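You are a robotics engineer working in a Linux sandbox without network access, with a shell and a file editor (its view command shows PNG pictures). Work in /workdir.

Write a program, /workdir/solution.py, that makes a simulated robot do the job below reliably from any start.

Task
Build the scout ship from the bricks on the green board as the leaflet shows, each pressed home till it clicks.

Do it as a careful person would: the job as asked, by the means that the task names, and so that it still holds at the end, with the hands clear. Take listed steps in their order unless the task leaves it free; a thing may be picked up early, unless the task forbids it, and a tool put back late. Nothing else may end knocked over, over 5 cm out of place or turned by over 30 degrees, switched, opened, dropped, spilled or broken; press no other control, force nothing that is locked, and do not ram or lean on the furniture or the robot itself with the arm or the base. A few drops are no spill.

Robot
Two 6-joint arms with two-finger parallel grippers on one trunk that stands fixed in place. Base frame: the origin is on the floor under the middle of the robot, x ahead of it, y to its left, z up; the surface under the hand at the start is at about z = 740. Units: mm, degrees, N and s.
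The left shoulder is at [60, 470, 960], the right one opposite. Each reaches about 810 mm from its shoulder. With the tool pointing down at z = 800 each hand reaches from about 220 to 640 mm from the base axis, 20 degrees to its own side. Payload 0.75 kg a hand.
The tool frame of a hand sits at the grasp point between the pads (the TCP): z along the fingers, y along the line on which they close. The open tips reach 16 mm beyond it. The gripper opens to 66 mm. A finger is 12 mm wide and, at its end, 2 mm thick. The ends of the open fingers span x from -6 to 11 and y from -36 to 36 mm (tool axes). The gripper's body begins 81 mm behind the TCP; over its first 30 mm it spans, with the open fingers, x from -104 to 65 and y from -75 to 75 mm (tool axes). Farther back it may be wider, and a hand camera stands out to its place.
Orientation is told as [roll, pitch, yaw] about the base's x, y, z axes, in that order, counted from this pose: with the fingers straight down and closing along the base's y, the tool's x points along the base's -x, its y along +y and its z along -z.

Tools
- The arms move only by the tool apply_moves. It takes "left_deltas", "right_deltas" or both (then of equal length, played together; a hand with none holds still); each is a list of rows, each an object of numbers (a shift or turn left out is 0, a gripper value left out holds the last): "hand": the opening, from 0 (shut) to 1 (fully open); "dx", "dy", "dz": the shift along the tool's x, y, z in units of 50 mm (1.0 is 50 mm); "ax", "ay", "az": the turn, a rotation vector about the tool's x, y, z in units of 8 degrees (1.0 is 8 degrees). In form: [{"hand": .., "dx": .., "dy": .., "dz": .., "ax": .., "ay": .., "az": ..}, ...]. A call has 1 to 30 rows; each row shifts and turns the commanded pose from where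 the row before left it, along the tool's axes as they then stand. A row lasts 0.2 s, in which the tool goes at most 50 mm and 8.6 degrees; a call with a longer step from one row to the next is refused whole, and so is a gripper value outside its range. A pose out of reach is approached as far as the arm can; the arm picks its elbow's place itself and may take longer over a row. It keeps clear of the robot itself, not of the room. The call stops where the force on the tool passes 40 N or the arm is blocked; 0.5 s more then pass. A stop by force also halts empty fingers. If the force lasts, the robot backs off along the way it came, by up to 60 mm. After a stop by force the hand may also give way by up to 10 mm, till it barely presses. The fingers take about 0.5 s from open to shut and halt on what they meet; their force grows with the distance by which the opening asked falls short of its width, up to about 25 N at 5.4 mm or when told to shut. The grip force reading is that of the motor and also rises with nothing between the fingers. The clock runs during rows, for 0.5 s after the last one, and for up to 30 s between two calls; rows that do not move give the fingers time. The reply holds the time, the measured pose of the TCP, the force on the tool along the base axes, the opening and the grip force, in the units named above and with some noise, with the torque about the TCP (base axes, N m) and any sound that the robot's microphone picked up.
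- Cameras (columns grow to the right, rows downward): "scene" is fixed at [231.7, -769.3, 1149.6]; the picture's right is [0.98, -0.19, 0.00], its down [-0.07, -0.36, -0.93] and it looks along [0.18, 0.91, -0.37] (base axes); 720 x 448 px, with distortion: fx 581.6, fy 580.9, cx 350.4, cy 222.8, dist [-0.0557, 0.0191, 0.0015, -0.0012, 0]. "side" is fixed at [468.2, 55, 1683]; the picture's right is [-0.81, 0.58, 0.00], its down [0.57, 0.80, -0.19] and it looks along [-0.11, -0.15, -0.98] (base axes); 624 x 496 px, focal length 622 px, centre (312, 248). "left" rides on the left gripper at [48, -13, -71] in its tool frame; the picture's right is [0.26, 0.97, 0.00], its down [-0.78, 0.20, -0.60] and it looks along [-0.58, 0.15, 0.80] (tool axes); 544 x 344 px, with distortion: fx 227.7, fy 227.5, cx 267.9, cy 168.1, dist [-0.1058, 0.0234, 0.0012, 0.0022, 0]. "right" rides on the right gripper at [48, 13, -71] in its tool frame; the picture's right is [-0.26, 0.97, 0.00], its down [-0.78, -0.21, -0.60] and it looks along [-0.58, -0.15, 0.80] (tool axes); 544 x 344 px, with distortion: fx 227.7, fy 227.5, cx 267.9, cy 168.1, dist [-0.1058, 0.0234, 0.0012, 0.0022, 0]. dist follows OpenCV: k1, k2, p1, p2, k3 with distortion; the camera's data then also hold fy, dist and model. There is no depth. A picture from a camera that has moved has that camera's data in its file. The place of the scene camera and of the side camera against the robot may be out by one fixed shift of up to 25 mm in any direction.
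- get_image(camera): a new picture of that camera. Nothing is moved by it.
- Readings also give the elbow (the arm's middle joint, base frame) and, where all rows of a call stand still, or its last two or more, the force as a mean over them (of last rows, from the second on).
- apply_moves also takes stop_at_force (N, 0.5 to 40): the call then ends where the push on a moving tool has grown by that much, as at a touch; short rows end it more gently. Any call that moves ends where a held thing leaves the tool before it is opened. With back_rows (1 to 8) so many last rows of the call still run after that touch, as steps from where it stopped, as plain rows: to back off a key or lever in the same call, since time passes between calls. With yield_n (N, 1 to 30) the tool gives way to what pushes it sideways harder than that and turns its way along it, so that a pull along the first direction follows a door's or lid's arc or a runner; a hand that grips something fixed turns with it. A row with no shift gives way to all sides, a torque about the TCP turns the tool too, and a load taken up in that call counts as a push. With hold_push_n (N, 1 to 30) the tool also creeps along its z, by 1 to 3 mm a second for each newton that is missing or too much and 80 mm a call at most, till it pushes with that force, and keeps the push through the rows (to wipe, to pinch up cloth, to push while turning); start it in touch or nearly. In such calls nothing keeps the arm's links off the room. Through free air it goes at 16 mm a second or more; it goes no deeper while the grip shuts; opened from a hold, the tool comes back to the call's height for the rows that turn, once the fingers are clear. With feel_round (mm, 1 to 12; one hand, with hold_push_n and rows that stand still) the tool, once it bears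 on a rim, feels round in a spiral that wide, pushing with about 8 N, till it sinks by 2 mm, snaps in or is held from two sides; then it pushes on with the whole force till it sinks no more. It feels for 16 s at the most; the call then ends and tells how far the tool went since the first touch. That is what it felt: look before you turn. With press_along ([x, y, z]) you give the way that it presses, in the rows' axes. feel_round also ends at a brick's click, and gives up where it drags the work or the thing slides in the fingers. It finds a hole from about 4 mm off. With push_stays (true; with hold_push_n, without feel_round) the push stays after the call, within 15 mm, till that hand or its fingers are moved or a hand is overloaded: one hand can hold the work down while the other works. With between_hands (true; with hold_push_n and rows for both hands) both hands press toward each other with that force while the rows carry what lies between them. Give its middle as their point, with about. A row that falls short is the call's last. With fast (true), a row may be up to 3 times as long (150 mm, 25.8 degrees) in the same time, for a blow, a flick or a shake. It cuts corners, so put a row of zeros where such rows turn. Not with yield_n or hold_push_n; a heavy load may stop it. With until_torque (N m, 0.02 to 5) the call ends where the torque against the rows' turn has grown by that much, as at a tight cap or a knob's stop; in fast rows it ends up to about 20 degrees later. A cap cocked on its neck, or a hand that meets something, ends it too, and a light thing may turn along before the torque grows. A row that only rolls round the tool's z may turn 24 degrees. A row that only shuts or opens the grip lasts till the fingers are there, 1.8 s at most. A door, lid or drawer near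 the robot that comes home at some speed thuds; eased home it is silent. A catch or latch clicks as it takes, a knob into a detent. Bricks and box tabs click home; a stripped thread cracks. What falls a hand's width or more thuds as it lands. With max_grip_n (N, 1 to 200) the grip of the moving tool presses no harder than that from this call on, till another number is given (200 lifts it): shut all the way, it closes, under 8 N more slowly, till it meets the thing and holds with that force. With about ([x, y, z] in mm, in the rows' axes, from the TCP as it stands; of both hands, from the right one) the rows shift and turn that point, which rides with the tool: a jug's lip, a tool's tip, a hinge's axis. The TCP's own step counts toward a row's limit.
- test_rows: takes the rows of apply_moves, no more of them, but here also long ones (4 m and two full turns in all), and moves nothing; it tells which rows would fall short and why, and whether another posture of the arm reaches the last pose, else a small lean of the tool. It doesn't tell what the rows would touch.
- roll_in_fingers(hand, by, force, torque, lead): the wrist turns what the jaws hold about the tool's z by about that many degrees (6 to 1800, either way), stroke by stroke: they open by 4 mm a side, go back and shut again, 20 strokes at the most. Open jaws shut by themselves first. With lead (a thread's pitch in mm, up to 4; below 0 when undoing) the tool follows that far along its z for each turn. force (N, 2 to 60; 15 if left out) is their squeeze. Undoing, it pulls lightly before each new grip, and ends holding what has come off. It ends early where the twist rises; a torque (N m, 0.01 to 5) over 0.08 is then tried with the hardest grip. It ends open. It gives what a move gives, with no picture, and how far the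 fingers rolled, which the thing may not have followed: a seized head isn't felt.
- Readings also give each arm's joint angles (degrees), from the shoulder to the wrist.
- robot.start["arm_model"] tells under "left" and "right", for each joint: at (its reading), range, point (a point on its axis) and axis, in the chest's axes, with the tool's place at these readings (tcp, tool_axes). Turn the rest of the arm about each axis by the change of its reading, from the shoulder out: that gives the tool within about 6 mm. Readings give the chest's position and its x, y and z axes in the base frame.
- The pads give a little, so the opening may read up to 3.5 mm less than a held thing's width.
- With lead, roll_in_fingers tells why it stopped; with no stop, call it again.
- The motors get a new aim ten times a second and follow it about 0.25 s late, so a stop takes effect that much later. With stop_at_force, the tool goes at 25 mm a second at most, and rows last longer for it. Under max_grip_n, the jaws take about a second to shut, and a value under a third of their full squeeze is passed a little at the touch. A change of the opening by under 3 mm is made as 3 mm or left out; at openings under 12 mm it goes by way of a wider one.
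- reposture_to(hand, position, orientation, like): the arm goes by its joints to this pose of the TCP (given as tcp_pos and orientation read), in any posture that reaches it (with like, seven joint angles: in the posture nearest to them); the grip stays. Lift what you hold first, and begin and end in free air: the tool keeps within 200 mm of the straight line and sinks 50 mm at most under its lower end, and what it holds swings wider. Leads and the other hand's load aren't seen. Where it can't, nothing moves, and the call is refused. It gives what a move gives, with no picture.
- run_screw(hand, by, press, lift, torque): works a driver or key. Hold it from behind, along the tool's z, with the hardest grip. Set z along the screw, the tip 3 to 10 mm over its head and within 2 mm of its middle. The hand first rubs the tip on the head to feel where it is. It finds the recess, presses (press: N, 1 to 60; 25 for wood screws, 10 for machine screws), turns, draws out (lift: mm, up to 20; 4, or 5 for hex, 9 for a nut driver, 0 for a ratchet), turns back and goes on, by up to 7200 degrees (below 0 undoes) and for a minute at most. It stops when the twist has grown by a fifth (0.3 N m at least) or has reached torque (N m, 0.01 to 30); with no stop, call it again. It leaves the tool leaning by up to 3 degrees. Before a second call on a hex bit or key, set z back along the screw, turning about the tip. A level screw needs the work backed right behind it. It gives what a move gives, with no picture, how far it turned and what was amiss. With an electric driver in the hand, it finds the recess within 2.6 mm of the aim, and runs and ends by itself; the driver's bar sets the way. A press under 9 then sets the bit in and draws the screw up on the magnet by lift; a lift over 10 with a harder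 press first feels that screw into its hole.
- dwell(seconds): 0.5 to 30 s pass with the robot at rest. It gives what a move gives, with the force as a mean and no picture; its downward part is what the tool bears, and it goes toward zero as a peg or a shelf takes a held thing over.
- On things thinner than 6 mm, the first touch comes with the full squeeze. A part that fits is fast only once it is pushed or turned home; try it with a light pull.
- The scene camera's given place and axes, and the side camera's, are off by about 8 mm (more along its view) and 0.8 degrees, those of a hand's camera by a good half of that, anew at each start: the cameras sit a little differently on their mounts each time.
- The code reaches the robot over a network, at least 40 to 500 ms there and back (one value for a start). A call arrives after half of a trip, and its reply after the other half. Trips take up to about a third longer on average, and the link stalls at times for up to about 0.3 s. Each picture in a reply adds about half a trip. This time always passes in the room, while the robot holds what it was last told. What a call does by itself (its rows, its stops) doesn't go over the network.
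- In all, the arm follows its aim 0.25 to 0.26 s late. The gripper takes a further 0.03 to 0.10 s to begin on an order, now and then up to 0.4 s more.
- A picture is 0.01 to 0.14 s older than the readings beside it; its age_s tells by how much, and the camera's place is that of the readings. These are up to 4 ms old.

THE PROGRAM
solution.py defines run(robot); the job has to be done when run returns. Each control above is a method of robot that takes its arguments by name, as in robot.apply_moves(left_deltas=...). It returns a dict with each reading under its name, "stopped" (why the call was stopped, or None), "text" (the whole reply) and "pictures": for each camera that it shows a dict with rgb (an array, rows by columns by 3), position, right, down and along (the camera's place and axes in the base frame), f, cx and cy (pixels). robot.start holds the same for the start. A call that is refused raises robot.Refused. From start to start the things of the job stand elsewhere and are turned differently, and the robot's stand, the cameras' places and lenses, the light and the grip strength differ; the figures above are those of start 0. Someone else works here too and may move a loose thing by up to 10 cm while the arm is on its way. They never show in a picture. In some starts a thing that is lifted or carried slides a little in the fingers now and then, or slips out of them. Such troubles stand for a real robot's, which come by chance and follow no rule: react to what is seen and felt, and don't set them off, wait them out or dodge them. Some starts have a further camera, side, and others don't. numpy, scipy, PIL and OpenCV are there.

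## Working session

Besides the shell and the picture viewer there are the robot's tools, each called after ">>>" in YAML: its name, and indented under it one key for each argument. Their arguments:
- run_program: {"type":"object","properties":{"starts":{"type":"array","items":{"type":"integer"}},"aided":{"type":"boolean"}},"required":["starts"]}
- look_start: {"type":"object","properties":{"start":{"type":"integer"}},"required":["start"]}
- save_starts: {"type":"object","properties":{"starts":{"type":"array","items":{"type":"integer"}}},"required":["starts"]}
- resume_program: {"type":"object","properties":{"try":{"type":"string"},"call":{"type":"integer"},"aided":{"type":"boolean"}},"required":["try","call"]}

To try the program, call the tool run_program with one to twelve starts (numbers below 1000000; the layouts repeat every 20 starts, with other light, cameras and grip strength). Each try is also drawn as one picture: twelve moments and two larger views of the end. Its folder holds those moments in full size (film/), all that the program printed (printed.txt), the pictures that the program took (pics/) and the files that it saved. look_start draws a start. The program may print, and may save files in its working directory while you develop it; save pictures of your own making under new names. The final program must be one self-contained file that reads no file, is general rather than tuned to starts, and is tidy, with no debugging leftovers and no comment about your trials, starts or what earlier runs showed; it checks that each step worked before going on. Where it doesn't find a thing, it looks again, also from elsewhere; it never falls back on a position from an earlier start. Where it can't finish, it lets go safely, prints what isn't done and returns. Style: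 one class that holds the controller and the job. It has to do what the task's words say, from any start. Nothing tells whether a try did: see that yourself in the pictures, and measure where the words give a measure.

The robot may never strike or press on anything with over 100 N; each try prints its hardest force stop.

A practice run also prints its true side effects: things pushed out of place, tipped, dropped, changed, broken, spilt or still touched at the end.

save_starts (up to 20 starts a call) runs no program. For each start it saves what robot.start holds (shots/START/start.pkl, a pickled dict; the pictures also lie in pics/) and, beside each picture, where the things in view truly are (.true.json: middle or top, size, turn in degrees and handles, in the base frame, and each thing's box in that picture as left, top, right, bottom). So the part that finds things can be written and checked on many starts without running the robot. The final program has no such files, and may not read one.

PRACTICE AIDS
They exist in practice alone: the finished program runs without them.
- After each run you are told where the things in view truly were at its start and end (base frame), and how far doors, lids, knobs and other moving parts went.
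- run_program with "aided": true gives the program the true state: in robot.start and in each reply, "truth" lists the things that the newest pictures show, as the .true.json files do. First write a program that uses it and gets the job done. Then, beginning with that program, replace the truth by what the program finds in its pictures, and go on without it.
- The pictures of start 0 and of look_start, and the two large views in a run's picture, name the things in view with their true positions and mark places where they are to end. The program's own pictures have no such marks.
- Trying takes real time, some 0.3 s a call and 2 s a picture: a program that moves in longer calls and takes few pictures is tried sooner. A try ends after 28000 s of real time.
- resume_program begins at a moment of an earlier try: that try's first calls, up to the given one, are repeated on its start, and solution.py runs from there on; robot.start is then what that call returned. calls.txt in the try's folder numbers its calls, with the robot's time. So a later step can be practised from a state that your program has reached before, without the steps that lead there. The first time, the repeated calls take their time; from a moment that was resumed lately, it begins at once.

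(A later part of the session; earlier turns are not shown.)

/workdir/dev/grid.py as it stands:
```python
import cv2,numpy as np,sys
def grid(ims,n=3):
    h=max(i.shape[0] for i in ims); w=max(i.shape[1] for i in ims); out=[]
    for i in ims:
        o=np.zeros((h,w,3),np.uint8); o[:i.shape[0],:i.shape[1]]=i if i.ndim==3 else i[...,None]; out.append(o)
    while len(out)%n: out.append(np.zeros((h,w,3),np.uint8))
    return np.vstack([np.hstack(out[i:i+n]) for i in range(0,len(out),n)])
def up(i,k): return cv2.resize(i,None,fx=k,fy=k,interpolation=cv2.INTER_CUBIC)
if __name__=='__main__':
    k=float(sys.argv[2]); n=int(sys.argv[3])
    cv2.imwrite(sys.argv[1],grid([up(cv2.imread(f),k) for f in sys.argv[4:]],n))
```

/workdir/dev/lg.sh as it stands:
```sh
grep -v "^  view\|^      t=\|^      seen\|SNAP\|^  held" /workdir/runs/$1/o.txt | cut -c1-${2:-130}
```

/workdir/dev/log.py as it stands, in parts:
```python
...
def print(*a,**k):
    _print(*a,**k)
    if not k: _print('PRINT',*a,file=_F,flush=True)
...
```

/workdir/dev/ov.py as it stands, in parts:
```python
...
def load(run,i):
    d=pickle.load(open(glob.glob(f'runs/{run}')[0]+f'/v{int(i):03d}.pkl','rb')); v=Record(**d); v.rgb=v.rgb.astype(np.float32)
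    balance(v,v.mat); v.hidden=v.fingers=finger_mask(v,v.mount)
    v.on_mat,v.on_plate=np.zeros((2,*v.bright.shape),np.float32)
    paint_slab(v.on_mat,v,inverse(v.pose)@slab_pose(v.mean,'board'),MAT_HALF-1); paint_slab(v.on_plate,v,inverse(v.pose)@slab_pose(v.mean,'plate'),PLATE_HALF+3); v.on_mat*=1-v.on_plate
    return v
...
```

View /workdir/runs/025_start7/film.png

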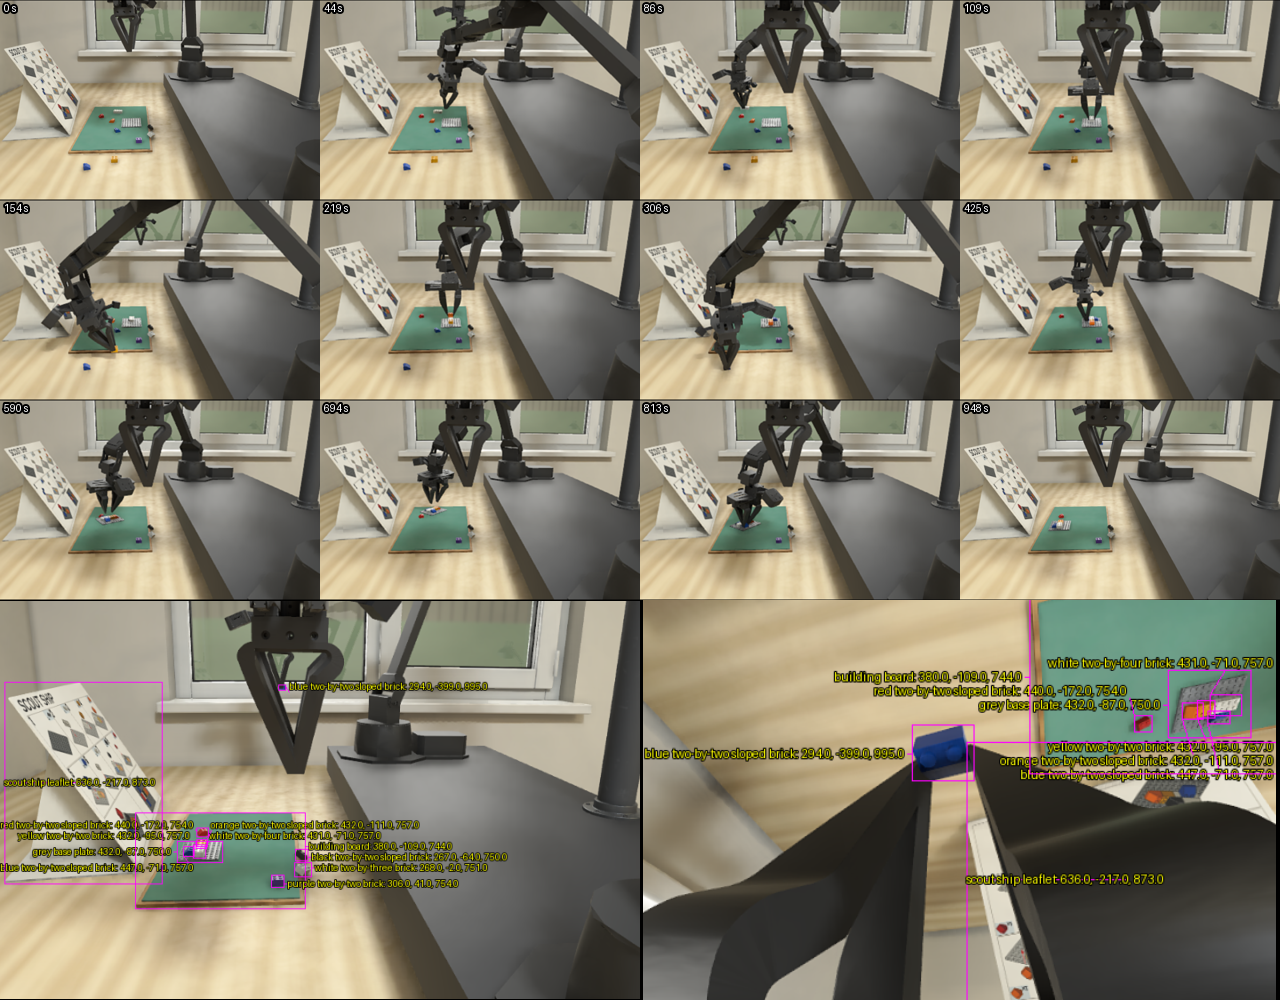

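```bash
cd /workdir && python3 dev/ov.py 025_start7 53 54 57 58 61 62 && awk '/===== blue \[-16. -16/{c++} c>=1' runs/025_start7/o.txt | awk '/HOVER/{c++} c==1' | sed -n 1,75p | cut -c1-120
```

```text
HOVER t=352
  view 52 t=358 r {'b': (24, 24), 'p': (74, 74)} [ 382.93 -110.23  -89.82  336.14 -109.4    93.64] 6
      seen [ 5.26  1.53 32.7   0.12 -0.46  0.04]
  grip 52 23 [ 0.11  0.25 -0.4 ] 15.2
      t=360 [ 2.19  0.13 14.31  0.26 -0.09 -0.52] [0.9, -0.6, 0.5] 15.2
  view 53 t=360 r {'b': (18, 18), 'p': (69, 69)} [ 382.99 -110.2   -89.82  336.2  -109.17   93.53] 6
      seen [ 2.12 -0.03 14.07  0.28 -0.11 -0.4 ]
  grip 53 23 [ 0.2   0.08 -0.36] 15.2
      t=362 [ 2.79 -0.21  5.34  0.18 -0.06 -0.09] [-1.7, -2.4, 1.2] 15.2
LAND t=362
      t=364 [ 3.25  0.63  1.74  0.38 -0.16 -0.09] [-1.5, -3.0, 7.2] 15.2
  landed [3.27 0.64 1.7 ] inhand [0.18 0.11] [-1.5, -3.0, 7.2]
      t=365 [ 3.53  0.84  1.6   0.38 -0.36 -0.08] [2.1, -0.3, 10.5] 15.2
      t=366 [ 3.47  0.81  1.6   0.48 -0.56 -0.18] [2.2, -0.5, 8.1] 15.2
      t=367 [ 2.65  1.03  1.7   0.38 -0.46 -0.18] [2.7, 0.9, 6.0] 15.2
      t=368 [ 2.65  1.03  1.7   0.38 -0.46 -0.18] [2.7, 0.6, 9.3] 15.2
      t=369 [ 2.55  1.03  1.7   0.38 -0.46 -0.18] [1.6, 0.3, 9.4] 15.2
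      t=370 [ 1.84  0.95  1.8   0.29 -0.45 -0.08] [1.5, -0.6, 5.5] 15.2
      t=371 [-0.39  1.12  1.69  0.09 -0.35  0.13] [3.6, 2.3, 9.9] 15.2
      t=372 [-0.7   0.83  1.79 -0.   -0.34  0.03] [1.8, 1.5, 5.6] 15.2
      t=373 [-0.83  0.72  1.69 -0.   -0.24  0.03] [2.0, 2.2, 7.8] 15.2
      t=374 [-0.83  0.72  1.69 -0.   -0.24  0.03] [1.5, 2.1, 7.8] 15.2
      t=375 [-0.86  0.65  1.69  0.1  -0.15 -0.07] [1.3, 3.1, 7.7] 15.2
      t=376 [-0.76  0.65  1.69  0.1  -0.15 -0.18] [1.4, 4.3, 8.3] 15.2
      t=377 [-0.57  0.53  1.69  0.1  -0.15 -0.18] [1.3, 4.9, 9.6] 15.2
  slid t=377 [-0.6  0. ] [-0.57  0.53  1.69] [1.3, 4.9, 9.6]
      t=378 [-0.44  0.66  1.6   0.2  -0.25 -0.18] [-1.6, -2.9, 19.4] 15.2
      t=380 [-0.44  0.66  1.6   0.2  -0.25 -0.18] [-1.8, -3.6, 20.8] 15.2
      t=381 [-0.31  0.67  1.6   0.2  -0.35 -0.17] [-2.1, -1.2, 20.6] 15.2
      t=382 [-0.31  0.67  1.3   0.29 -0.35  0.02] [-2.7, -2.2, 22.6] 15.2
      t=384 [-0.27  0.95  1.3   0.19 -0.45  0.13] [-2.1, -3.9, 3.5] 15.2
  pushed t=384 0.39 [-0.27  0.95  1.3   0.19 -0.45  0.13] clicks 4
  view 54 t=384 r {'b': (14, 14), 'p': (69, 71)} [ 383.01 -110.24  -89.82  335.75 -109.61   93.46] 6
      seen [ 0.09  1.4   1.49  0.21 -0.43  0.19]
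      t=385 [ 0.19  1.49  1.49  0.21 -0.43  0.19] [-0.2, -0.9, 4.1] 15.2
      t=386 [ 0.41  1.78  1.29  0.21 -0.43  0.19] [0.1, -1.6, 8.8] 15.2
      t=387 [ 0.3   1.7   1.29  0.22 -0.43  0.09] [-0.4, -1.4, 5.0] 15.2
      t=388 [ 0.3   1.7   1.29  0.22 -0.43  0.09] [1.9, 0.5, 7.9] 15.2
      t=389 [ 0.3   1.7   1.29  0.22 -0.43  0.09] [0.8, 1.3, 9.0] 15.2
      t=390 [-0.71  0.57  1.48 -0.08 -0.22 -0.  ] [0.0, 0.2, 4.6] 15.2
  slid t=390 [-0.8  0.7] [-0.71  0.57  1.48] [0.0, 0.2, 4.6]
      t=392 [-0.6   0.69  1.38  0.02 -0.22 -0.  ] [-1.5, -2.9, 18.5] 15.2
      t=393 [-0.48  0.69  1.38  0.02 -0.32 -0.  ] [-1.1, -3.4, 21.3] 15.2
      t=394 [-0.37  0.79  1.28  0.02 -0.32 -0.  ] [-2.0, -3.8, 23.4] 15.2
      t=396 [-0.47  0.92  1.29  0.12 -0.33 -0.  ] [-1.4, -2.2, 8.3] 15.2
  pushed t=396 0.2 [-0.47  0.92  1.29  0.12 -0.33 -0.  ] clicks 4
  view 55 t=396 r {'b': (14, 14), 'p': (69, 71)} [ 383.04 -110.25  -89.81  335.18 -110.14   93.53] 6
      seen [ 0.02  1.41  1.34  0.13 -0.33 -0.07]
      t=397 [ 0.38  2.05  1.45  0.33 -0.44 -0.07] [2.1, 0.9, 8.8] 15.2
      t=398 [ 0.38  1.95  1.45  0.33 -0.44 -0.07] [1.1, -0.1, 10.6] 15.2
      t=399 [ 0.38  1.95  1.45  0.33 -0.44 -0.07] [-0.6, 0.5, 6.5] 15.2
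      t=400 [ 0.38  1.95  1.45  0.33 -0.44 -0.07] [2.3, 2.0, 7.4] 15.2
      t=401 [ 0.4   1.89  1.45  0.42 -0.54 -0.07] [2.1, 3.1, 9.2] 15.2
      t=402 [-0.02  0.53  1.35  0.23 -0.33 -0.07] [0.0, 1.3, 5.8] 15.2
      t=403 [-0.03  0.43  1.35  0.23 -0.33 -0.07] [2.2, 4.9, 7.1] 15.2
      t=404 [-0.01  0.37  1.35  0.32 -0.43 -0.07] [4.0, 4.0, 9.3] 15.2
      t=405 [-1.05 -0.82  1.14 -0.07 -0.12  0.03] [1.0, 2.9, 4.8] 15.2
  slid t=405 [-1.  -0.7] [-1.05 -0.82  1.14] [1.0, 2.9, 4.8]
      t=407 [-0.92 -0.69  0.94  0.03 -0.23  0.03] [-3.0, -3.4, 15.2] 15.2
      t=408 [-0.7  -0.79  0.84  0.03 -0.32  0.03] [-1.7, -1.8, 23.4] 15.2
      t=409 [-0.79 -0.58  0.84  0.03 -0.32  0.03] [-1.8, -4.3, 9.9] 15.2
  pushed t=409 0.29 [-0.79 -0.58  0.84  0.03 -0.32  0.03] clicks 4
  view 56 t=409 r {'b': (16, 16), 'p': (69, 71)} [ 383.08 -110.26  -89.81  334.2  -110.84   93.53] 6
      seen [ 0.15  0.06  0.9   0.02 -0.33  0.04]
      t=411 [ 0.15  0.18  0.9   0.12 -0.34  0.03] [-0.8, -2.3, 11.5] 15.2
      t=412 [ 0.18  0.19  0.9   0.12 -0.43  0.04] [0.2, -2.2, 8.9] 15.2
      t=413 [ 0.18  0.17  0.9   0.02 -0.43  0.04] [0.2, -1.3, 9.3] 15.2
      t=414 [ 0.18  0.19  0.9   0.12 -0.43  0.04] [2.8, -0.4, 7.6] 15.2
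      t=415 [ 0.2   0.2   0.9   0.12 -0.53  0.04] [2.4, -1.1, 10.9] 15.2
      t=416 [ 0.1   0.21  1.    0.12 -0.53  0.04] [3.1, -0.9, 5.4] 15.2
      t=417 [-0.22  0.22  1.    0.12 -0.43  0.04] [3.2, 0.1, 6.0] 15.2
      t=418 [-0.33  0.13  1.    0.12 -0.43  0.04] [4.9, 0.8, 7.9] 15.2
      t=419 [-0.41  0.12  1.    0.02 -0.53  0.04] [4.3, -1.1, 7.5] 15.2
      t=420 [-0.41  0.13  1.    0.02 -0.53 -0.06] [4.6, 0.4, 7.5] 15.2
      t=421 [-1.77  0.05  1.09 -0.17 -0.32 -0.06] [5.1, 0.2, 6.6] 15.2
```

View /workdir/view/a.png

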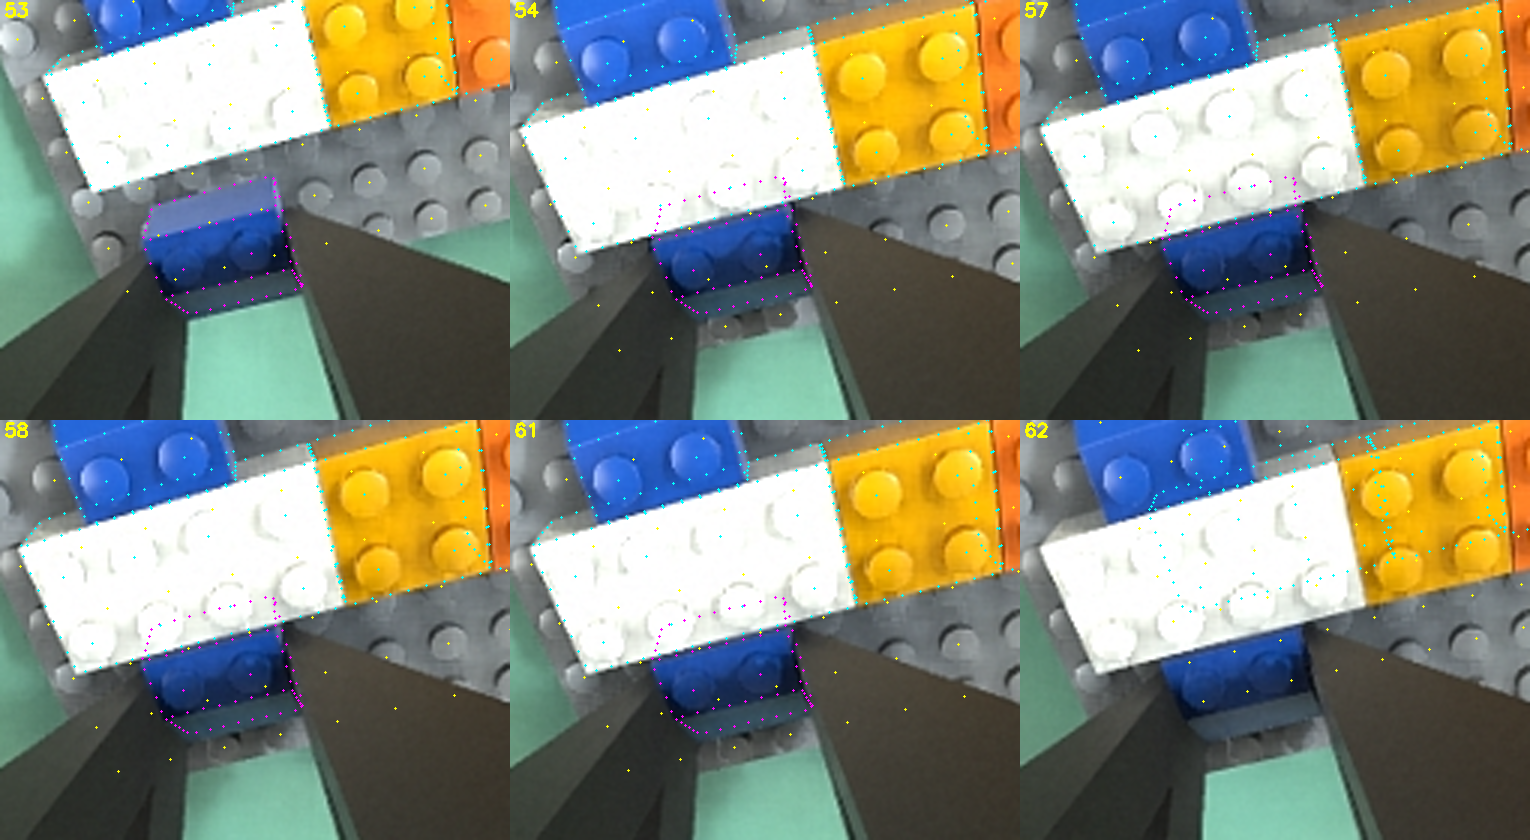

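```bash
cd /workdir && awk '/===== blue \[-16. -16/{c++} c>=1' runs/025_start7/o.txt | grep -m3 "held" ; awk '/===== blue \[-16. -16/{c++} c>=1' runs/025_start7/o.txt | awk '/HOVER/{c++} c==1' | grep -B12 -A8 -m1 "LET_GO" | cut -c1-150; python3 - <<'E'
import pickle
for i in (60,61,62,63,64):
    d=pickle.load(open(f'/workdir/runs/025_start7/v{i:03d}.pkl','rb')); print(i,d['t'],d['opening'],d['pose'][:3,3].round(1))
E
grep -n " 48[5-9]\.\| 49[0-9]\." runs/025_start7/calls.txt
```

```text
  held [ -2.79  -0.   -18.32  -0.    -0.61   0.  ] 14.8
  held [ -4.94  -0.   -17.23  -0.    -0.59  -0.  ] 15.2
  held [ -1.92   0.   -17.39   0.   -23.22  -0.  ] 15.2
      t=480 [-1.66  0.4   0.77 -0.1  -0.2  -0.07] [-1.7, -1.4, 5.0] 14.8
      t=482 [-1.56  0.42  0.77 -0.   -0.2  -0.07] [-2.1, -1.2, 5.7] 14.8
      t=482 [-1.35  0.51  0.77 -0.   -0.2  -0.17] [-3.6, -1.1, 4.7] 14.8
      t=484 [-1.24  0.62  0.67  0.   -0.2  -0.27] [-2.7, -1.2, 5.3] 14.8
  slid t=484 [-0.6  0. ] [-1.24  0.62  0.67] [-2.7, -1.2, 5.3]
      t=485 [-1.01  0.73  0.97  0.1  -0.3  -0.27] [-1.5, -2.5, 18.5] 14.8
      t=486 [-0.91  0.71  0.97  0.1  -0.3  -0.17] [-0.6, -1.1, 19.5] 14.8
      t=488 [-0.9   0.86  0.98  0.29 -0.31 -0.17] [-1.5, -1.7, 21.8] 14.8
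      t=489 [-0.99  0.97  0.98  0.29 -0.31 -0.17] [-2.4, -2.9, 2.6] 14.8
  pushed t=489 -0.31 [-0.99  0.97  0.98  0.29 -0.31 -0.17] clicks 4
  view 61 t=489 r {'b': (13, 13), 'p': (68, 70)} [ 383.25 -110.25  -89.8   327.   -105.05   94.15] 6
      seen [ 0.14  0.01  0.83  0.28 -0.32  0.11]
LET_GO t=489
      t=497 [ 1.03  0.38 15.42] [0.6, 1.5, -0.8] 15.4
  view 62 t=497 r {'b': (23, 24)} [ 383.15 -110.19  -89.82  332.57  -98.19   94.24] 9
      seen [-4.85 -6.24 15.42]
PRINT blue brick: the plate isn't where it was
RECOVER t=497
  view 63 t=501 r {'b': (56, 85)} [ 382.91 -110.13  -89.85  332.57  -98.33   94.26] 13
  view 64 t=506 r {'b': (41, 41)} [ 382.95 -110.12  -89.85  332.6   -98.33   94.26] 13
  fit blue [ 344.23 -119.85  756.83] None
60 467.9 15.0 [ 304.  -110.4  830.9]
61 489.0 14.8 [ 302.8 -109.6  831. ]
62 496.9 15.4 [ 303.  -109.7  856. ]
63 501.1 15.4 [ 273.2 -124.1  871.1]
64 505.5 15.4 [337.8 -49.7 866.5]
357:357 485.1 s apply_moves
358:358 486.4 s apply_moves
359:359 487.8 s apply_moves
360:360 489.0 s apply_moves
361:361 489.2 s get_image
362:362 495.5 s apply_moves
363:363 496.9 s apply_moves
364:364 497.1 s get_image
365:365 498.8 s apply_moves
366:366 499.9 s reposture_to
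```

```bash
cd /workdir && for r in 025_start0 025_start18 025_start5; do echo "#### $r"; dev/lg.sh $r 110 | grep -v "^  fit\|^  grip\|^HOVER\|^LAND\|^  slid\|heard: click'\]" | sed 's/want.*//' ; done | cut -c1-100
```

```text
#### 025_start0
===== white [-16.   0.   0.] t=48
TAKE t=53 white right cost 4 open 46 tooltilt 0 q [ 37.  31. 106.  -1.  42.  97.] 
SET_DOWN t=66
LET_GO t=71
TAKE t=78 white right cost 0 open 30 tooltilt 0 q [ 37.  31. 107.  -2.  40.   4.] 
  landed [ 1.57 -1.49  1.7 ] inhand [-0.58 -0.23] [-1.5, -1.4, 10.9]
  pushed t=113 1.69 [ 0.12  0.02  0.14 -0.31 -0.48  0.19] clicks 0
LET_GO t=113
PRESS t=115
  pushed t=124 0.64 [ 2.25 -0.54  0.11] clicks 1
===== yellow [8. 0. 0.] t=126
TAKE t=130 yellow right cost 21 open 30 tooltilt 24 q [ 71.  45.  84. -31.  40.  77.] 
SET_DOWN t=146
LET_GO t=153
TAKE t=159 yellow right cost 0 open 30 tooltilt 0 q [44. 48. 73. -1. 58. 82.] 
  landed [ 0.74 -0.77  1.7 ] inhand [-0.05 -0.6 ] [-1.0, -1.8, 7.6]
  pushed t=200 1.81 [ 0.76  0.01 -0.26 -0.08 -0.36 -0.12] clicks 2
LET_GO t=200
===== orange [24.  0.  0.] t=202
TAKE t=207 orange right cost 0 open 30 tooltilt 0 q [  58.   48.   72.   -1.   58. -135.] 
  landed [ 1.93 -1.18  1.7 ] inhand [-0.36  0.33] [-1.5, -2.6, 10.9]
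  pushed t=239 1.14 [-0.84  0.21  0.43 -0.02 -0.27 -0.16] clicks 3
LET_GO t=239
===== blue [-16.  16.   0.] t=241
TAKE t=253 blue left cost 22 open 30 tooltilt 0 q [ -40.   40.   89.   -4.   51. -144.] 
SET_DOWN t=272
LET_GO t=278
TAKE t=291 blue right cost 14 open 30 tooltilt 0 q [68. 52. 66. -1. 60.  3.] 
  landed [ 1.96 -0.82  1.7 ] inhand [ 0.34 -0.24] [-2.1, -2.9, 5.7]
  pushed t=322 0.9 [-0.83  0.18  0.51 -0.03 -0.21 -0.35] clicks 3
  pushed t=341 0.32 [-1.47  1.38  0.01 -0.05 -0.13 -0.28] clicks 3
  pushed t=347 0.38 [-1.33 -0.98  0.12 -0.1  -0.18 -0.01] clicks 4
LET_GO t=347
===== blue [-16. -16.   0.] t=350
TAKE t=356 blue right cost 11 open 30 tooltilt 0 q [ 50.  60.  48.  -1.  70. 124.] 
  landed [3.26 0.37 1.7 ] inhand [0.05 0.54] [-0.4, -1.8, 11.7]
  pushed t=404 0.6 [-0.57  0.21  1.46  0.19 -0.52 -0.27] clicks 4
  pushed t=420 1.41 [-0.51  0.23  0.23  0.08 -0.46 -0.23] clicks 5
LET_GO t=420
===== white [-20.    0.    9.6] t=422
TAKE t=428 white right cost 12 open 38 tooltilt 12 q [ 52.  54.  60.   9.  56. 114.] 
SET_DOWN t=443
LET_GO t=448
TAKE t=455 white right cost 0 open 30 tooltilt 0 q [  58.   49.   70.   -1.   59. -134.] 
  landed [-1.   -0.31  1.7 ] inhand [-0.59 -0.1 ] [-2.4, -3.3, 10.7]
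  pushed t=494 1.6 [ 0.37 -0.06 -0.03 -0.17  0.12 -0.14] clicks 6
LET_GO t=494
===== black [0.  0.  9.6] t=496
TAKE t=502 black right cost 35 open 30 tooltilt 13 q [27. 35. 99. 17. 42. 66.] 
SET_DOWN t=514
LET_GO t=519
TAKE t=526 black right cost 0 open 30 tooltilt 0 q [ 33.  37.  94.  -1.  47. -93.] 
  landed [ 3.36 -0.4   1.7 ] inhand [0.3  0.91] [0.0, -1.6, 10.1]
  pushed t=563 1.3 [-0.81  0.2   0.07 -0.25  0.01 -0.29] clicks 7
LET_GO t=563
===== red [-24.    0.   19.2] t=566
TAKE t=572 red right cost 6 open 30 tooltilt 0 q [ 46.  59.  50.  -1.  69. 142.] 
  landed [ 0.31 -0.27  1.7 ] inhand [ 1.04 -1.95] [-1.4, -1.6, 4.8]
  pushed t=605 0.39 [ 0.07 -0.39  1.11  0.14  0.   -0.42] clicks 7
  pushed t=615 0.39 [ 0.77 -0.36  1.26  0.15  0.05 -0.39] clicks 7
  pushed t=628 0.21 [ 0.05 -0.29  1.31  0.08 -0.18 -0.37] clicks 7
  pushed t=639 0.29 [-0.12  0.61  1.46  0.29  0.1  -0.17] clicks 7
  pushed t=652 0.34 [ 0.63 -0.92  1.47  0.21 -0.13 -0.45] clicks 7
  pushed t=670 0.3 [ 1.92 -0.45  1.3   0.22 -0.02 -0.16] clicks 7
  pushed t=688 0.32 [-1.52  0.02  1.44  0.25 -0.14 -0.27] clicks 7
  pushed t=706 0.29 [ 1.27  0.76  1.13  0.16 -0.05 -0.11] clicks 7
  pushed t=722 0.21 [-0.25 -1.24  1.39  0.27 -0.05 -0.57] clicks 7
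  pushed t=736 0.22 [ 0.39 -0.29  1.42  0.19 -0.06 -0.24] clicks 7
LET_GO t=736
PRESS t=739
  pushed t=746 0.9 [-3.94 -0.8   1.16] clicks 8
PRINT 8 of 8 bricks are built in
#### 025_start18
===== white [-16.   0.   0.] t=62
TAKE t=69 white right cost 0 open 30 tooltilt 0 q [ 42.  29. 110.  -3.  41. -47.] 
  landed [-1.29  0.21  1.7 ] inhand [0.1  0.27] [-2.4, -3.9, 8.9]
    t=121 ['stopped in row 3 (right hand): the force on the tool passed its limit at 42 N (the readi
  pushed t=121 0 [-0.08 -0.8   1.32 -0.36  0.06 -0.28] clicks 0
LET_GO t=121
PRESS t=126
  pushed t=141 1.58 [-0.49 -0.42  0.15] clicks 1
===== yellow [8. 0. 0.] t=143
SEARCH t=143
TAKE t=162 yellow left cost 5 open 30 tooltilt 0 q [-53.  32. 106.   0.  43.  10.] 
  landed [2.08 2.1  1.7 ] inhand [-0.65  1.  ] [-0.9, 0.3, 7.9]
  pushed t=212 1.08 [-0.92 -0.03 -0.08  0.16  0.26  0.12] clicks 2
LET_GO t=212
===== orange [24.  0.  0.] t=214
TAKE t=228 orange right cost 0 open 30 tooltilt 0 q [40. 44. 80. -3. 56. 70.] 
  landed [ 1.53 -2.01  1.7 ] inhand [ 0.73 -0.13] [-0.1, -0.6, 7.7]
  pushed t=290 1.1 [ 1.78 -0.99 -0.28 -0.49  0.29  0.78] clicks 2
  pushed t=313 -0.01 [ 4.94 -0.5   0.02 -0.21  0.17  0.93] clicks 2
  pushed t=339 0.09 [-0.41 -1.13  0.13 -0.32  0.34  0.73] clicks 2
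  pushed t=362 0.0 [-1.6  -0.15 -0.03 -0.24  0.41  0.5 ] clicks 3
LET_GO t=362
===== blue [-16.  16.   0.] t=365
TAKE t=373 blue right cost 1 open 30 tooltilt 0 q [53. 35. 97. -3. 48.  0.] 
  landed [0.89 1.32 1.7 ] inhand [0.62 2.48] [-2.3, -3.5, 8.6]
  pushed t=421 1.17 [-1.6  -0.96  0.24  0.07  0.44 -0.12] clicks 4
LET_GO t=421
===== blue [-16. -16.   0.] t=424
SEARCH t=424
TAKE t=445 blue left cost 4 open 30 tooltilt 0 q [-41.  45.  80.   0.  56. -59.] 
  landed [ 2.09 -1.64  1.7 ] inhand [-0.61  0.59] [-1.9, 4.2, 4.6]
  pushed t=491 1.58 [-8.27  8.43 -0.08 -0.06  0.21 -1.17] clicks 5
LET_GO t=491
===== white [-20.    0.    9.6] t=494
TAKE t=507 white right cost 0 open 30 tooltilt 0 q [ 50.  27. 114.  -3.  39.  76.] 
  landed [-0.27 -0.02  1.7 ] inhand [ 0.47 -0.99] [-2.8, -5.4, 6.1]
  pushed t=541 1.31 [-0.15 -0.47  0.29  0.01 -0.06 -0.05] clicks 6
LET_GO t=541
===== black [0.  0.  9.6] t=544
TAKE t=553 black right cost 12 open 30 tooltilt 8 q [ 53.  57.  53.   3.  64. -45.] 
  landed [1.42 0.61 1.7 ] inhand [ 0.15 -0.65] [-2.1, -4.9, 3.7]
  pushed t=609 1.4 [-1.12 -0.82 -0.56  0.13 -0.25 -0.12] clicks 7
LET_GO t=609
===== red [-24.    0.   19.2] t=612
TAKE t=620 red right cost 0 open 30 tooltilt 0 q [41. 36. 97. -3. 48. 16.] 
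  landed [-1.53 -0.63  1.7 ] inhand [ 0.58 -1.23] [-1.3, -3.1, 6.5]
  pushed t=675 1.3 [ 0.65 -0.58 -0.82 -0.12  0.17 -0.12] clicks 8
LET_GO t=675
PRINT 8 of 8 bricks are built in
#### 025_start5
===== white [-16.   0.   0.] t=57
TAKE t=78 white right cost 12 open 30 tooltilt 8 q [ 46.  48.  71.   1.  52. -17.] 
  landed [ 0.84 -1.25  1.7 ] inhand [-0.68 -0.21] [-3.2, -4.5, 6.6]
    t=118 ['heard: click', 'stopped in row 3 (right hand): the force on the tool passed its limit at
  pushed t=118 0 [ 0.01 -0.3  -2.32 -0.03 -0.69 -0.08] clicks 1
LET_GO t=118
===== yellow [8. 0. 0.] t=121
TAKE t=130 yellow left cost 0 open 30 tooltilt 0 q [-53.  28. 113.  -3.  38. -16.] 
  landed [ 1.59 -0.88  1.7 ] inhand [ 0.2  -0.63] [-1.4, 3.0, 9.4]
  pushed t=166 1.39 [ 0.78  0.29  0.07  0.06 -0.3  -0.13] clicks 2
LET_GO t=166
===== orange [24.  0.  0.] t=168
TAKE t=188 orange left cost 49 open 30 tooltilt 15 q [-49.  68.  33.  12.  79.  89.] 
  landed [2.14 1.02 1.7 ] inhand [0.47 0.1 ] [-2.6, 2.7, 5.0]
  pushed t=232 1.77 [-1.5  -0.49 -0.52 -0.15  0.1   0.53] clicks 3
LET_GO t=232
===== blue [-16.  16.   0.] t=234
TAKE t=239 blue left cost 0 open 30 tooltilt 0 q [ -44.   41.   85.   -3.   54. -151.] 
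  landed [1.56 0.59 1.7 ] inhand [0.04 0.15] [-0.9, 0.3, 9.2]
  pushed t=277 1.39 [-0.73  0.39  0.63  0.42 -0.07 -0.14] clicks 3
LET_GO t=277
PRESS t=279
    t=292 ['stopped in row 2 (left hand): the force on the tool passed its limit at 44 N (the readin
  pushed t=292 0 [-4.79  0.56  1.57] clicks 3
  landed [2.64 0.35 1.7 ] inhand [-0.41  0.38] [-3.7, 4.4, 6.4]
  pushed t=325 0.58 [-5.48 -3.06  0.16 -0.13 -0.22  0.46] clicks 4
LET_GO t=325
===== blue [-16. -16.   0.] t=328
TAKE t=333 blue left cost 2 open 30 tooltilt 0 q [-30.  38.  92.  -3.  50.   1.] 
  landed [ 2.34 -0.54  1.7 ] inhand [0.59 0.12] [-3.4, 4.7, 8.5]
  pushed t=361 1.52 [-0.62  0.14 -0.08  0.04 -0.14  0.13] clicks 5
LET_GO t=361
===== white [-20.    0.    9.6] t=364
TAKE t=364 white left cost 14 open 38 tooltilt 9 q [-56.  34. 101.  -2.  36. -98.] 
SET_DOWN t=376
LET_GO t=381
TAKE t=388 white left cost 0 open 30 tooltilt 0 q [-48.  37.  94.  -3.  49. -21.] 
  landed [-0.9 -0.6  1.7] inhand [ 1.17 -0.28] [-1.3, 0.0, 4.7]
  pushed t=425 1.67 [-0.12 -0.1   0.15 -0.45  0.3   0.07] clicks 6
LET_GO t=425
===== black [0.  0.  9.6] t=428
SEARCH t=441
TAKE t=452 black left cost 0 open 30 tooltilt 0 q [ -38.   45.   77.   -3.   58. -136.] 
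  landed [ 2.63 -1.81  1.7 ] inhand [ 0.11 -0.  ] [-0.1, 3.1, 7.5]
  pushed t=486 1.5 [-7.68  9.47 -0.13  0.07  0.21 -0.8 ] clicks 7
LET_GO t=486
===== red [-24.    0.   19.2] t=488
TAKE t=497 red left cost 18 open 30 tooltilt 8 q [-49.  58.  51.  -3.  63.  -4.] 
  landed [-2.24 -2.31  1.7 ] inhand [-0.94 -0.06] [2.7, -5.1, 10.3]
  pushed t=532 1.19 [ 1.29  0.83 -0.28 -0.44  0.22 -0.09] clicks 8
LET_GO t=532
PRINT 8 of 8 bricks are built in
```

```bash
cd /workdir && cat > dev/pushes.py <<'E'
"""pushes.py runs...: for each push the (z,force) steps"""
import sys,re,glob
for pat in sys.argv[1:]:
  for f in sorted(glob.glob(f'runs/{pat}/o.txt')):
    print('##',f.split('/')[1]); seq=[]; col=''; tip=''
    for l in open(f):
        if l.startswith('====='): col=l.split()[1]
        if l.startswith('  held'): tip=-float(re.findall(r'-?\d+\.?\d*',l)[2])-16
        if l.startswith(('  slid','PRESS')): seq=[]; kind='P' if l.startswith('PRESS') else 's'
        m=re.match(r'\s+t=\d+ \[([^\]]*)\] \[([^\]]*)\] ([\d.]+)',l)
        if m: seq.append(f"{float(m[1].split()[2]):.1f}/{float(m[2].split(',')[2]):.0f}")
        if 'click' in l and 'heard' in l: seq.append('CLICK')
        if l.startswith('  pushed'): print(f'{col:6s} tip{tip:4.1f} {kind}',' '.join(seq[-9:]))
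E
python3 dev/pushes.py '025_*'
```

```text
## 025_start0
white  tip 2.1 s 0.8/15 0.6/20 0.4/27 0.1/30 -0.2/30 -0.4/35 -0.6/38 0.1/2
white  tip 2.1 P 5.4/-0 0.2/1 0.0/17 -0.1/21 -0.2/27 CLICK -0.4/33 0.1/7
yellow tip 4.9 s 0.9/12 -0.2/20 -0.2/22 -0.3/20 CLICK -0.5/23 -0.3/2
orange tip 2.6 s CLICK 0.3/11 0.4/2
blue   tip 1.8 s 0.5/16 0.3/22 0.5/6
blue   tip 1.8 s -0.1/18 -0.1/19 -0.2/21 -0.2/24 0.0/5
blue   tip 1.8 s 0.0/15 -0.1/19 CLICK -0.2/24 0.1/3
blue   tip 3.7 s 1.5/15 1.3/19 1.1/24 1.5/6
blue   tip 3.7 s 1.0/13 CLICK 0.0/16 0.2/2
white  tip 3.1 s 1.2/14 CLICK -0.2/21 -0.0/5
black  tip 2.2 s 0.8/13 CLICK -0.3/18 0.1/2
red    tip 1.7 s 1.1/16 0.9/23 1.1/9
red    tip 1.7 s 1.3/18 1.2/20 1.0/28 1.3/8
red    tip 1.7 s 1.2/16 1.1/23 1.3/13
red    tip 1.7 s 1.2/18 1.1/24 1.5/6
red    tip 1.7 s 1.4/17 1.2/24 1.5/11
red    tip 1.7 s 1.2/18 1.1/21 1.1/24 1.3/10
red    tip 1.7 s 1.3/21 1.3/20 1.3/20 1.1/27 1.4/7
red    tip 1.7 s 1.0/17 0.9/21 0.9/26 1.1/9
red    tip 1.7 s 1.3/20 1.2/22 1.4/10
red    tip 1.7 s 1.3/18 1.2/21 1.2/22 1.4/8
red    tip 1.7 P 8.3/1 4.4/0 1.9/6 CLICK 1.0/15 1.2/9
## 025_start18
white  tip 2.0 s 1.5/18 1.4/24 1.4/29 1.4/34 1.3/36 1.3/-0
white  tip 2.0 P 6.3/-0 1.6/6 1.4/16 1.2/23 1.3/27 0.3/28 CLICK 0.1/32 0.1/6
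yellow tip 4.1 s CLICK -0.1/13 -0.1/4
orange tip 3.1 s -0.2/10 -0.2/19 -0.2/21 -0.3/24 -0.3/5
orange tip 3.1 s 0.0/11 0.0/22 0.0/4
orange tip 3.1 s 0.1/12 0.1/21 0.1/22 0.1/2
orange tip 3.1 s -0.0/15 -0.0/22 CLICK -0.0/2
blue   tip 3.3 s CLICK 0.2/16 0.2/7
blue   tip 4.2 s CLICK -0.1/17 -0.1/10
white  tip 2.9 s 1.5/17 CLICK 0.4/20 0.3/8
black  tip 7.9 s 0.3/15 CLICK -0.6/19 -0.6/2
red    tip 5.1 s -0.5/17 CLICK -0.8/22 -0.8/8
## 025_start5
white  tip 3.6 s 0.8/16 0.7/21 -1.0/25 -1.6/28 -1.6/29 -1.7/34 CLICK -2.3/2
yellow tip 4.7 s CLICK -0.0/15 0.1/4
orange tip 3.8 s 0.5/14 CLICK -0.6/22 -0.5/4
blue   tip 3.9 s 1.4/12 1.3/21 0.4/24 0.6/3
blue   tip 3.9 P 4.5/1 1.5/8 1.3/16 1.2/23 1.2/28 1.1/33 1.1/35 1.1/38 1.6/5
blue   tip 3.9 s CLICK 0.1/18 0.2/4
blue   tip 3.1 s -0.1/13 CLICK -0.3/19 -0.1/1
white  tip 3.1 s 1.4/17 1.1/21 CLICK -0.2/26 0.1/3
black  tip 2.9 s CLICK -0.3/14 -0.1/3
red    tip 4.4 s CLICK -0.1/9 -0.3/1
## 025_start7
white  tip 3.8 s 1.1/16 0.9/22 0.4/23 -0.1/26 -0.3/29 -0.6/29 CLICK -1.8/34 -1.9/2
yellow tip 5.3 s 0.1/14 CLICK -1.2/20 -1.2/4
orange tip 2.6 s CLICK 0.2/14 0.3/2
blue   tip 3.0 s CLICK 0.0/14 0.0/7
blue   tip 1.2 s 1.6/19 1.6/21 1.6/21 1.3/23 1.3/4
blue   tip 1.2 s 1.4/18 1.4/21 1.3/23 1.3/8
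blue   tip 1.2 s 0.9/15 0.8/23 0.8/10
blue   tip 1.2 s 1.0/17 0.9/23 0.9/8
blue   tip 1.2 s 1.0/13 1.0/19 0.8/29 0.8/6
blue   tip 1.2 s 0.8/17 0.8/22 0.9/4
blue   tip 1.2 s 0.6/12 0.6/22 0.7/4
blue   tip 1.2 s 1.0/18 1.0/20 1.0/22 1.0/3
```

```bash
cd /workdir && awk '/===== black/{c++} c>=1' runs/025_start5/o.txt | awk '/^LAND/{c++} c==1' | sed -n 1,26p | cut -c1-110; echo;  awk '/===== blue \[-16. -16/{c++} c>=1' runs/025_start18/o.txt | awk '/^LAND/{c++} c==1' | sed -n 1,26p | cut -c1-110
```

```text
LAND t=471
      t=473 [ 2.52 -1.81  1.93 -0.1   0.08 -0.11] [-0.1, 3.1, 7.5] 14.8
  landed [ 2.63 -1.81  1.7 ] inhand [ 0.11 -0.  ] [-0.1, 3.1, 7.5]
      t=473 [-0.1  -2.33  1.8  -0.13  0.09  0.32] [-2.7, 4.8, 6.0] 14.8
      t=474 [-0.1  -2.34  1.8  -0.13  0.09  0.42] [-2.6, 6.1, 5.4] 14.8
      t=475 [-0.2  -2.23  1.8  -0.13  0.09  0.42] [-1.7, 4.3, 5.0] 14.8
      t=476 [-0.18 -2.27  1.81 -0.23 -0.01  0.32] [0.5, 4.2, 5.5] 14.8
      t=476 [-0.28 -2.28  1.81 -0.23 -0.01  0.42] [1.1, 3.4, 8.2] 14.8
      t=477 [-0.27 -2.25  1.84 -0.42 -0.11  0.33] [0.7, 4.9, 8.0] 14.8
      t=478 [-0.35 -2.11  1.82 -0.33 -0.11  0.33] [2.8, 2.3, 9.5] 14.8
      t=479 [-0.36 -2.13  1.84 -0.42 -0.12  0.23] [3.9, 2.0, 9.4] 14.8
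      t=479 [-0.49 -2.11  1.84 -0.43 -0.02  0.22] [5.4, 1.5, 11.6] 14.8
      t=480 [-0.45 -1.95  1.84 -0.43 -0.11  0.43] [3.0, 4.7, 8.8] 14.8
      t=481 [-0.25 -1.59  1.86 -0.53 -0.11  0.42] [5.1, 3.3, 9.2] 14.8
      t=482 [-1.75  1.48  1.92 -0.32 -0.2   0.03] [1.7, 3.9, 3.7] 14.8
      t=482 [-7.54 10.4   1.08 -0.03 -0.09 -0.98] [-1.1, -0.6, 6.9] 14.8
      t=483 [-7.55 10.27  1.05  0.17  0.01 -0.89] [-4.1, 2.7, 5.8] 14.8
      t=484 [-7.83  9.65  1.17  0.06  0.11 -0.79] [-3.0, -0.3, 7.2] 14.8
  slid t=484 [-0.6  0. ] [-7.83  9.65  1.17] [-3.0, -0.3, 7.2]
    t=485 ['heard: click']
      t=485 [-7.78  9.58 -0.33  0.07  0.21 -0.81] [-3.9, 0.7, 13.8] 14.8
      t=486 [-7.68  9.47 -0.13  0.07  0.21 -0.8 ] [-3.7, 1.4, 2.7] 14.8
  pushed t=486 1.5 [-7.68  9.47 -0.13  0.07  0.21 -0.8 ] clicks 7
LET_GO t=486
      t=488 [-3.27  2.26 14.98] [1.0, -1.3, -2.3] 24.9
  view 77 t=488 l {'b': (52, 52), 'p': (93, 93)} [429.62  42.18 -89.84 379.73  37.99  91.78] 3

LAND t=473
      t=475 [ 1.77 -1.63  2.33 -0.45  0.07  0.03] [-1.9, 4.2, 4.6] 14.8
  landed [ 2.09 -1.64  1.7 ] inhand [-0.61  0.59] [-1.9, 4.2, 4.6]
      t=476 [-0.19 -1.82  1.54 -0.66  0.25 -0.07] [-3.2, 6.4, 3.7] 14.8
      t=477 [-0.19 -1.85  1.54 -0.66  0.25  0.23] [-0.3, 2.9, 5.4] 14.8
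      t=478 [-0.25 -1.82  1.53 -0.55  0.16  0.23] [-0.9, 5.7, 4.1] 14.8
      t=480 [-0.21 -1.81  1.51 -0.54  0.06  0.23] [0.8, 4.0, 5.0] 14.8
      t=481 [-0.33 -1.73  1.51 -0.54  0.06  0.23] [0.3, 5.3, 3.7] 14.8
      t=482 [-0.68 -1.48  1.52 -0.54  0.06  0.23] [-0.9, 7.2, 5.9] 14.8
      t=483 [-0.55 -1.45  1.5  -0.53 -0.04  0.13] [2.2, 2.0, 8.1] 14.8
      t=484 [-0.64 -1.5   1.5  -0.63 -0.05  0.13] [2.9, 1.8, 7.5] 14.8
      t=486 [-0.66 -1.37  1.5  -0.53 -0.04  0.13] [5.1, -0.7, 7.8] 14.8
      t=487 [-0.63 -1.06  1.5  -0.53 -0.04  0.13] [5.4, 0.6, 9.5] 14.8
      t=488 [-0.74  0.19  1.48 -0.42 -0.13  0.03] [0.7, 5.6, 6.5] 14.8
  slid t=488 [-0.6  0. ] [-0.74  0.19  1.48] [0.7, 5.6, 6.5]
    t=490 ['heard: click']
      t=490 [-8.14  8.45 -0.1  -0.05  0.11 -1.17] [-3.8, 5.7, 16.7] 14.8
      t=491 [-8.27  8.43 -0.08 -0.06  0.21 -1.17] [-1.3, 0.2, 10.2] 14.8
  pushed t=491 1.58 [-8.27  8.43 -0.08 -0.06  0.21 -1.17] clicks 5
LET_GO t=491
      t=494 [-2.33  2.88 13.93] [0.6, 0.6, -1.4] 24.6
  view 55 t=494 l {'b': (45, 45), 'p': (111, 111)} [ 384.17 -107.68  -89.99  333.17  -34.4   167.76] 4
      seen [ 5.7  -5.   14.08]
  SNAP add 313
===== white [-20.    0.    9.6] t=494
  view 56 t=502 r {'b': (131, 131), 'p': (25, 25)} [ 383.55 -107.69  -90.08  332.64  -34.19  167.67] 4
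```

```bash
cd /workdir && awk '/===== black/{c++} c>=1' runs/025_start5/o.txt | grep "view\|LAND" | grep -B1 -A1 LAND | head -3;  awk '/===== blue \[-16. -16/{c++} c>=1' runs/025_start18/o.txt | grep "view\|LAND" | grep -B1 -A1 LAND | head -3; awk '/===== blue \[-16.  16/{c++} c>=1' runs/025_start5/o.txt | grep "view\|LAND\|landed\|slid\|pushed" | grep -B1 -A4 LAND | head -13; awk '/===== red/{c++} c>=1' runs/025_start0/o.txt | sed -n 1,60p | grep -v "SNAP\|fit"| cut -c1-120 | head -40
```

```text
  view 76 t=469 l {'b': (33, 33), 'p': (81, 81)} [429.6   42.22 -89.84 387.04  45.81  92.97] 3
LAND t=471
  view 77 t=488 l {'b': (52, 52), 'p': (93, 93)} [429.62  42.18 -89.84 379.73  37.99  91.78] 3
  view 54 t=470 l {'b': (43, 44), 'p': (93, 93)} [ 384.15 -107.78  -90.02  342.63  -28.78  169.15] 4
LAND t=473
  view 55 t=494 l {'b': (45, 45), 'p': (111, 111)} [ 384.17 -107.68  -89.99  333.17  -34.4   167.76] 4
  view 43 t=264 l {'b': (18, 18), 'p': (63, 63)} [429.3   42.69 -89.84 380.57  41.39  91.23] 8
LAND t=266
  landed [1.56 0.59 1.7 ] inhand [0.04 0.15] [-0.9, 0.3, 9.2]
  slid t=272 [-0.6  0. ] [-0.67  0.21  1.75] [-0.4, 2.7, 3.4]
  pushed t=277 1.39 [-0.73  0.39  0.63  0.42 -0.07 -0.14] clicks 3
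  view 44 t=279 l {'b': (36, 36), 'p': (79, 79)} [429.29  42.7  -89.84 382.16  42.51  91.74] 9
--
  view 47 t=309 l {'b': (15, 16), 'p': (64, 64)} [429.34  42.76 -89.83 382.17  42.75  91.68] 8
LAND t=310
  landed [2.64 0.35 1.7 ] inhand [-0.41  0.38] [-3.7, 4.4, 6.4]
  slid t=323 [-0.6  0. ] [-5.07 -3.88  0.64] [-1.6, 2.6, 11.4]
  pushed t=325 0.58 [-5.48 -3.06  0.16 -0.13 -0.22  0.46] clicks 4
  view 48 t=328 l {'b': (19, 19), 'p': (75, 75)} [429.35  42.78 -89.83 387.75  45.52  92.37] 8
===== red [-24.    0.   19.2] t=566
  view 92 t=568 r {'b': (78, 78), 'p': (29, 29)} [ 428.51 -108.99  -90.16  357.56 -113.04   81.96] 4
  view 93 t=572 r {'b': (80, 88), 'p': (80, 114)} [ 428.59 -108.91  -90.16  357.73 -113.01   81.94] 4
TAKE t=572 red right cost 6 open 30 tooltilt 0 q [ 46.  59.  50.  -1.  69. 142.] want [ -3.75   0.   -20.1    0.     0. 
  view 94 t=576 r {'b': (60, 60), 'p': (0, 0)} [ 428.49 -108.92  -90.16  357.69 -113.02   81.95] 4
  view 95 t=584 r {'b': (48, 48), 'p': (22, 22)} [ 428.46 -108.92  -90.17  357.66 -113.12   81.95] 3
  grip 95 29 [-0.07  0.34  0.23] 15.1
  held [ -4.     0.   -17.71  -0.21  -0.   180.  ] 15.1
HOVER t=584
  view 96 t=586 r {'b': (49, 58), 'p': (53, 77)} [ 428.49 -108.93  -90.15  357.57 -112.66   81.8 ] 3
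      seen [ 3.39 -0.99 33.54 -0.07 -0.48  0.28]
  grip 96 30 [ 0.6  -0.06  0.13] 15.1
      t=588 [ 1.77  1.14 15.23 -0.03 -0.24  0.04] [0.5, 0.2, 0.5] 15.1
  view 97 t=588 r {'b': (38, 45), 'p': (46, 68)} [ 428.44 -108.92  -90.16  357.32 -113.34   81.75] 3
      seen [ 2.51  0.83 15.52 -0.02 -0.3   0.11]
  grip 97 30 [0.01 0.13 0.2 ] 15.1
      t=590 [ 0.28 -0.05  6.   -0.15 -0.11 -0.22] [-1.0, -1.0, 0.9] 15.1
LAND t=590
      t=592 [-1.35  0.2   0.13  0.13  0.3  -0.21] [-2.4, -0.9, 4.9] 15.1
      t=593 [-0.72 -0.27 -0.38  0.04  0.1  -0.22] [-1.4, -1.6, 4.8] 15.1
  landed [ 0.31 -0.27  1.7 ] inhand [ 1.04 -1.95] [-1.4, -1.6, 4.8]
      t=594 [ 0.57 -0.04  1.7   0.03  0.1  -0.22] [-0.4, -0.6, 7.3] 15.1
      t=594 [ 0.59 -0.14  1.7   0.04  0.1  -0.22] [-1.0, -1.2, 7.8] 15.1
      t=595 [ 0.62 -0.14  1.4   0.04 -0.   -0.22] [-0.9, 0.2, 9.3] 15.1
      t=596 [ 0.59 -0.14  1.4   0.03  0.1  -0.22] [-0.9, 0.1, 10.2] 15.1
      t=597 [ 0.58 -0.08  1.33  0.25 -0.1  -0.32] [-1.3, -0.4, 7.6] 15.1
      t=598 [ 0.53 -0.05  1.34  0.36 -0.2  -0.31] [0.9, 2.0, 8.9] 15.1
      t=598 [ 0.53 -0.05  1.34  0.36 -0.2  -0.31] [0.9, 2.5, 11.1] 15.1
      t=599 [ 0.42 -0.04  1.31  0.14  0.01 -0.42] [-0.5, 2.2, 8.3] 15.1
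      t=600 [ 0.32 -0.06  1.31  0.14  0.01 -0.42] [1.0, 3.5, 9.2] 15.1
      t=601 [ 0.32 -0.06  1.31  0.14  0.01 -0.42] [0.6, 3.4, 9.6] 15.1
      t=602 [ 0.22 -0.08  1.31  0.14  0.01 -0.52] [2.6, 4.4, 9.7] 15.1
  slid t=602 [0 0] [ 0.22 -0.08  1.31] [2.6, 4.4, 9.7]
      t=603 [ 0.01 -0.4   1.11  0.15 -0.1  -0.42] [-1.3, -0.5, 16.3] 15.1
      t=604 [ 0.12 -0.35  0.93  0.25 -0.1  -0.42] [-0.2, 0.4, 22.6] 15.1
      t=605 [ 0.07 -0.39  1.11  0.14  0.   -0.42] [-2.3, -2.9, 9.1] 15.1
  pushed t=605 0.39 [ 0.07 -0.39  1.11  0.14  0.   -0.42] clicks 7
  view 98 t=605 r {'b': (32, 38), 'p': (41, 62)} [ 428.44 -108.92  -90.16  357.5  -113.58   81.8 ] 3
      seen [ 0.26 -0.13  1.36  0.16 -0.05 -0.49]
      t=606 [ 0.36 -0.26  1.34  0.05 -0.05 -0.49] [-3.4, -5.0, 7.0] 15.1
```

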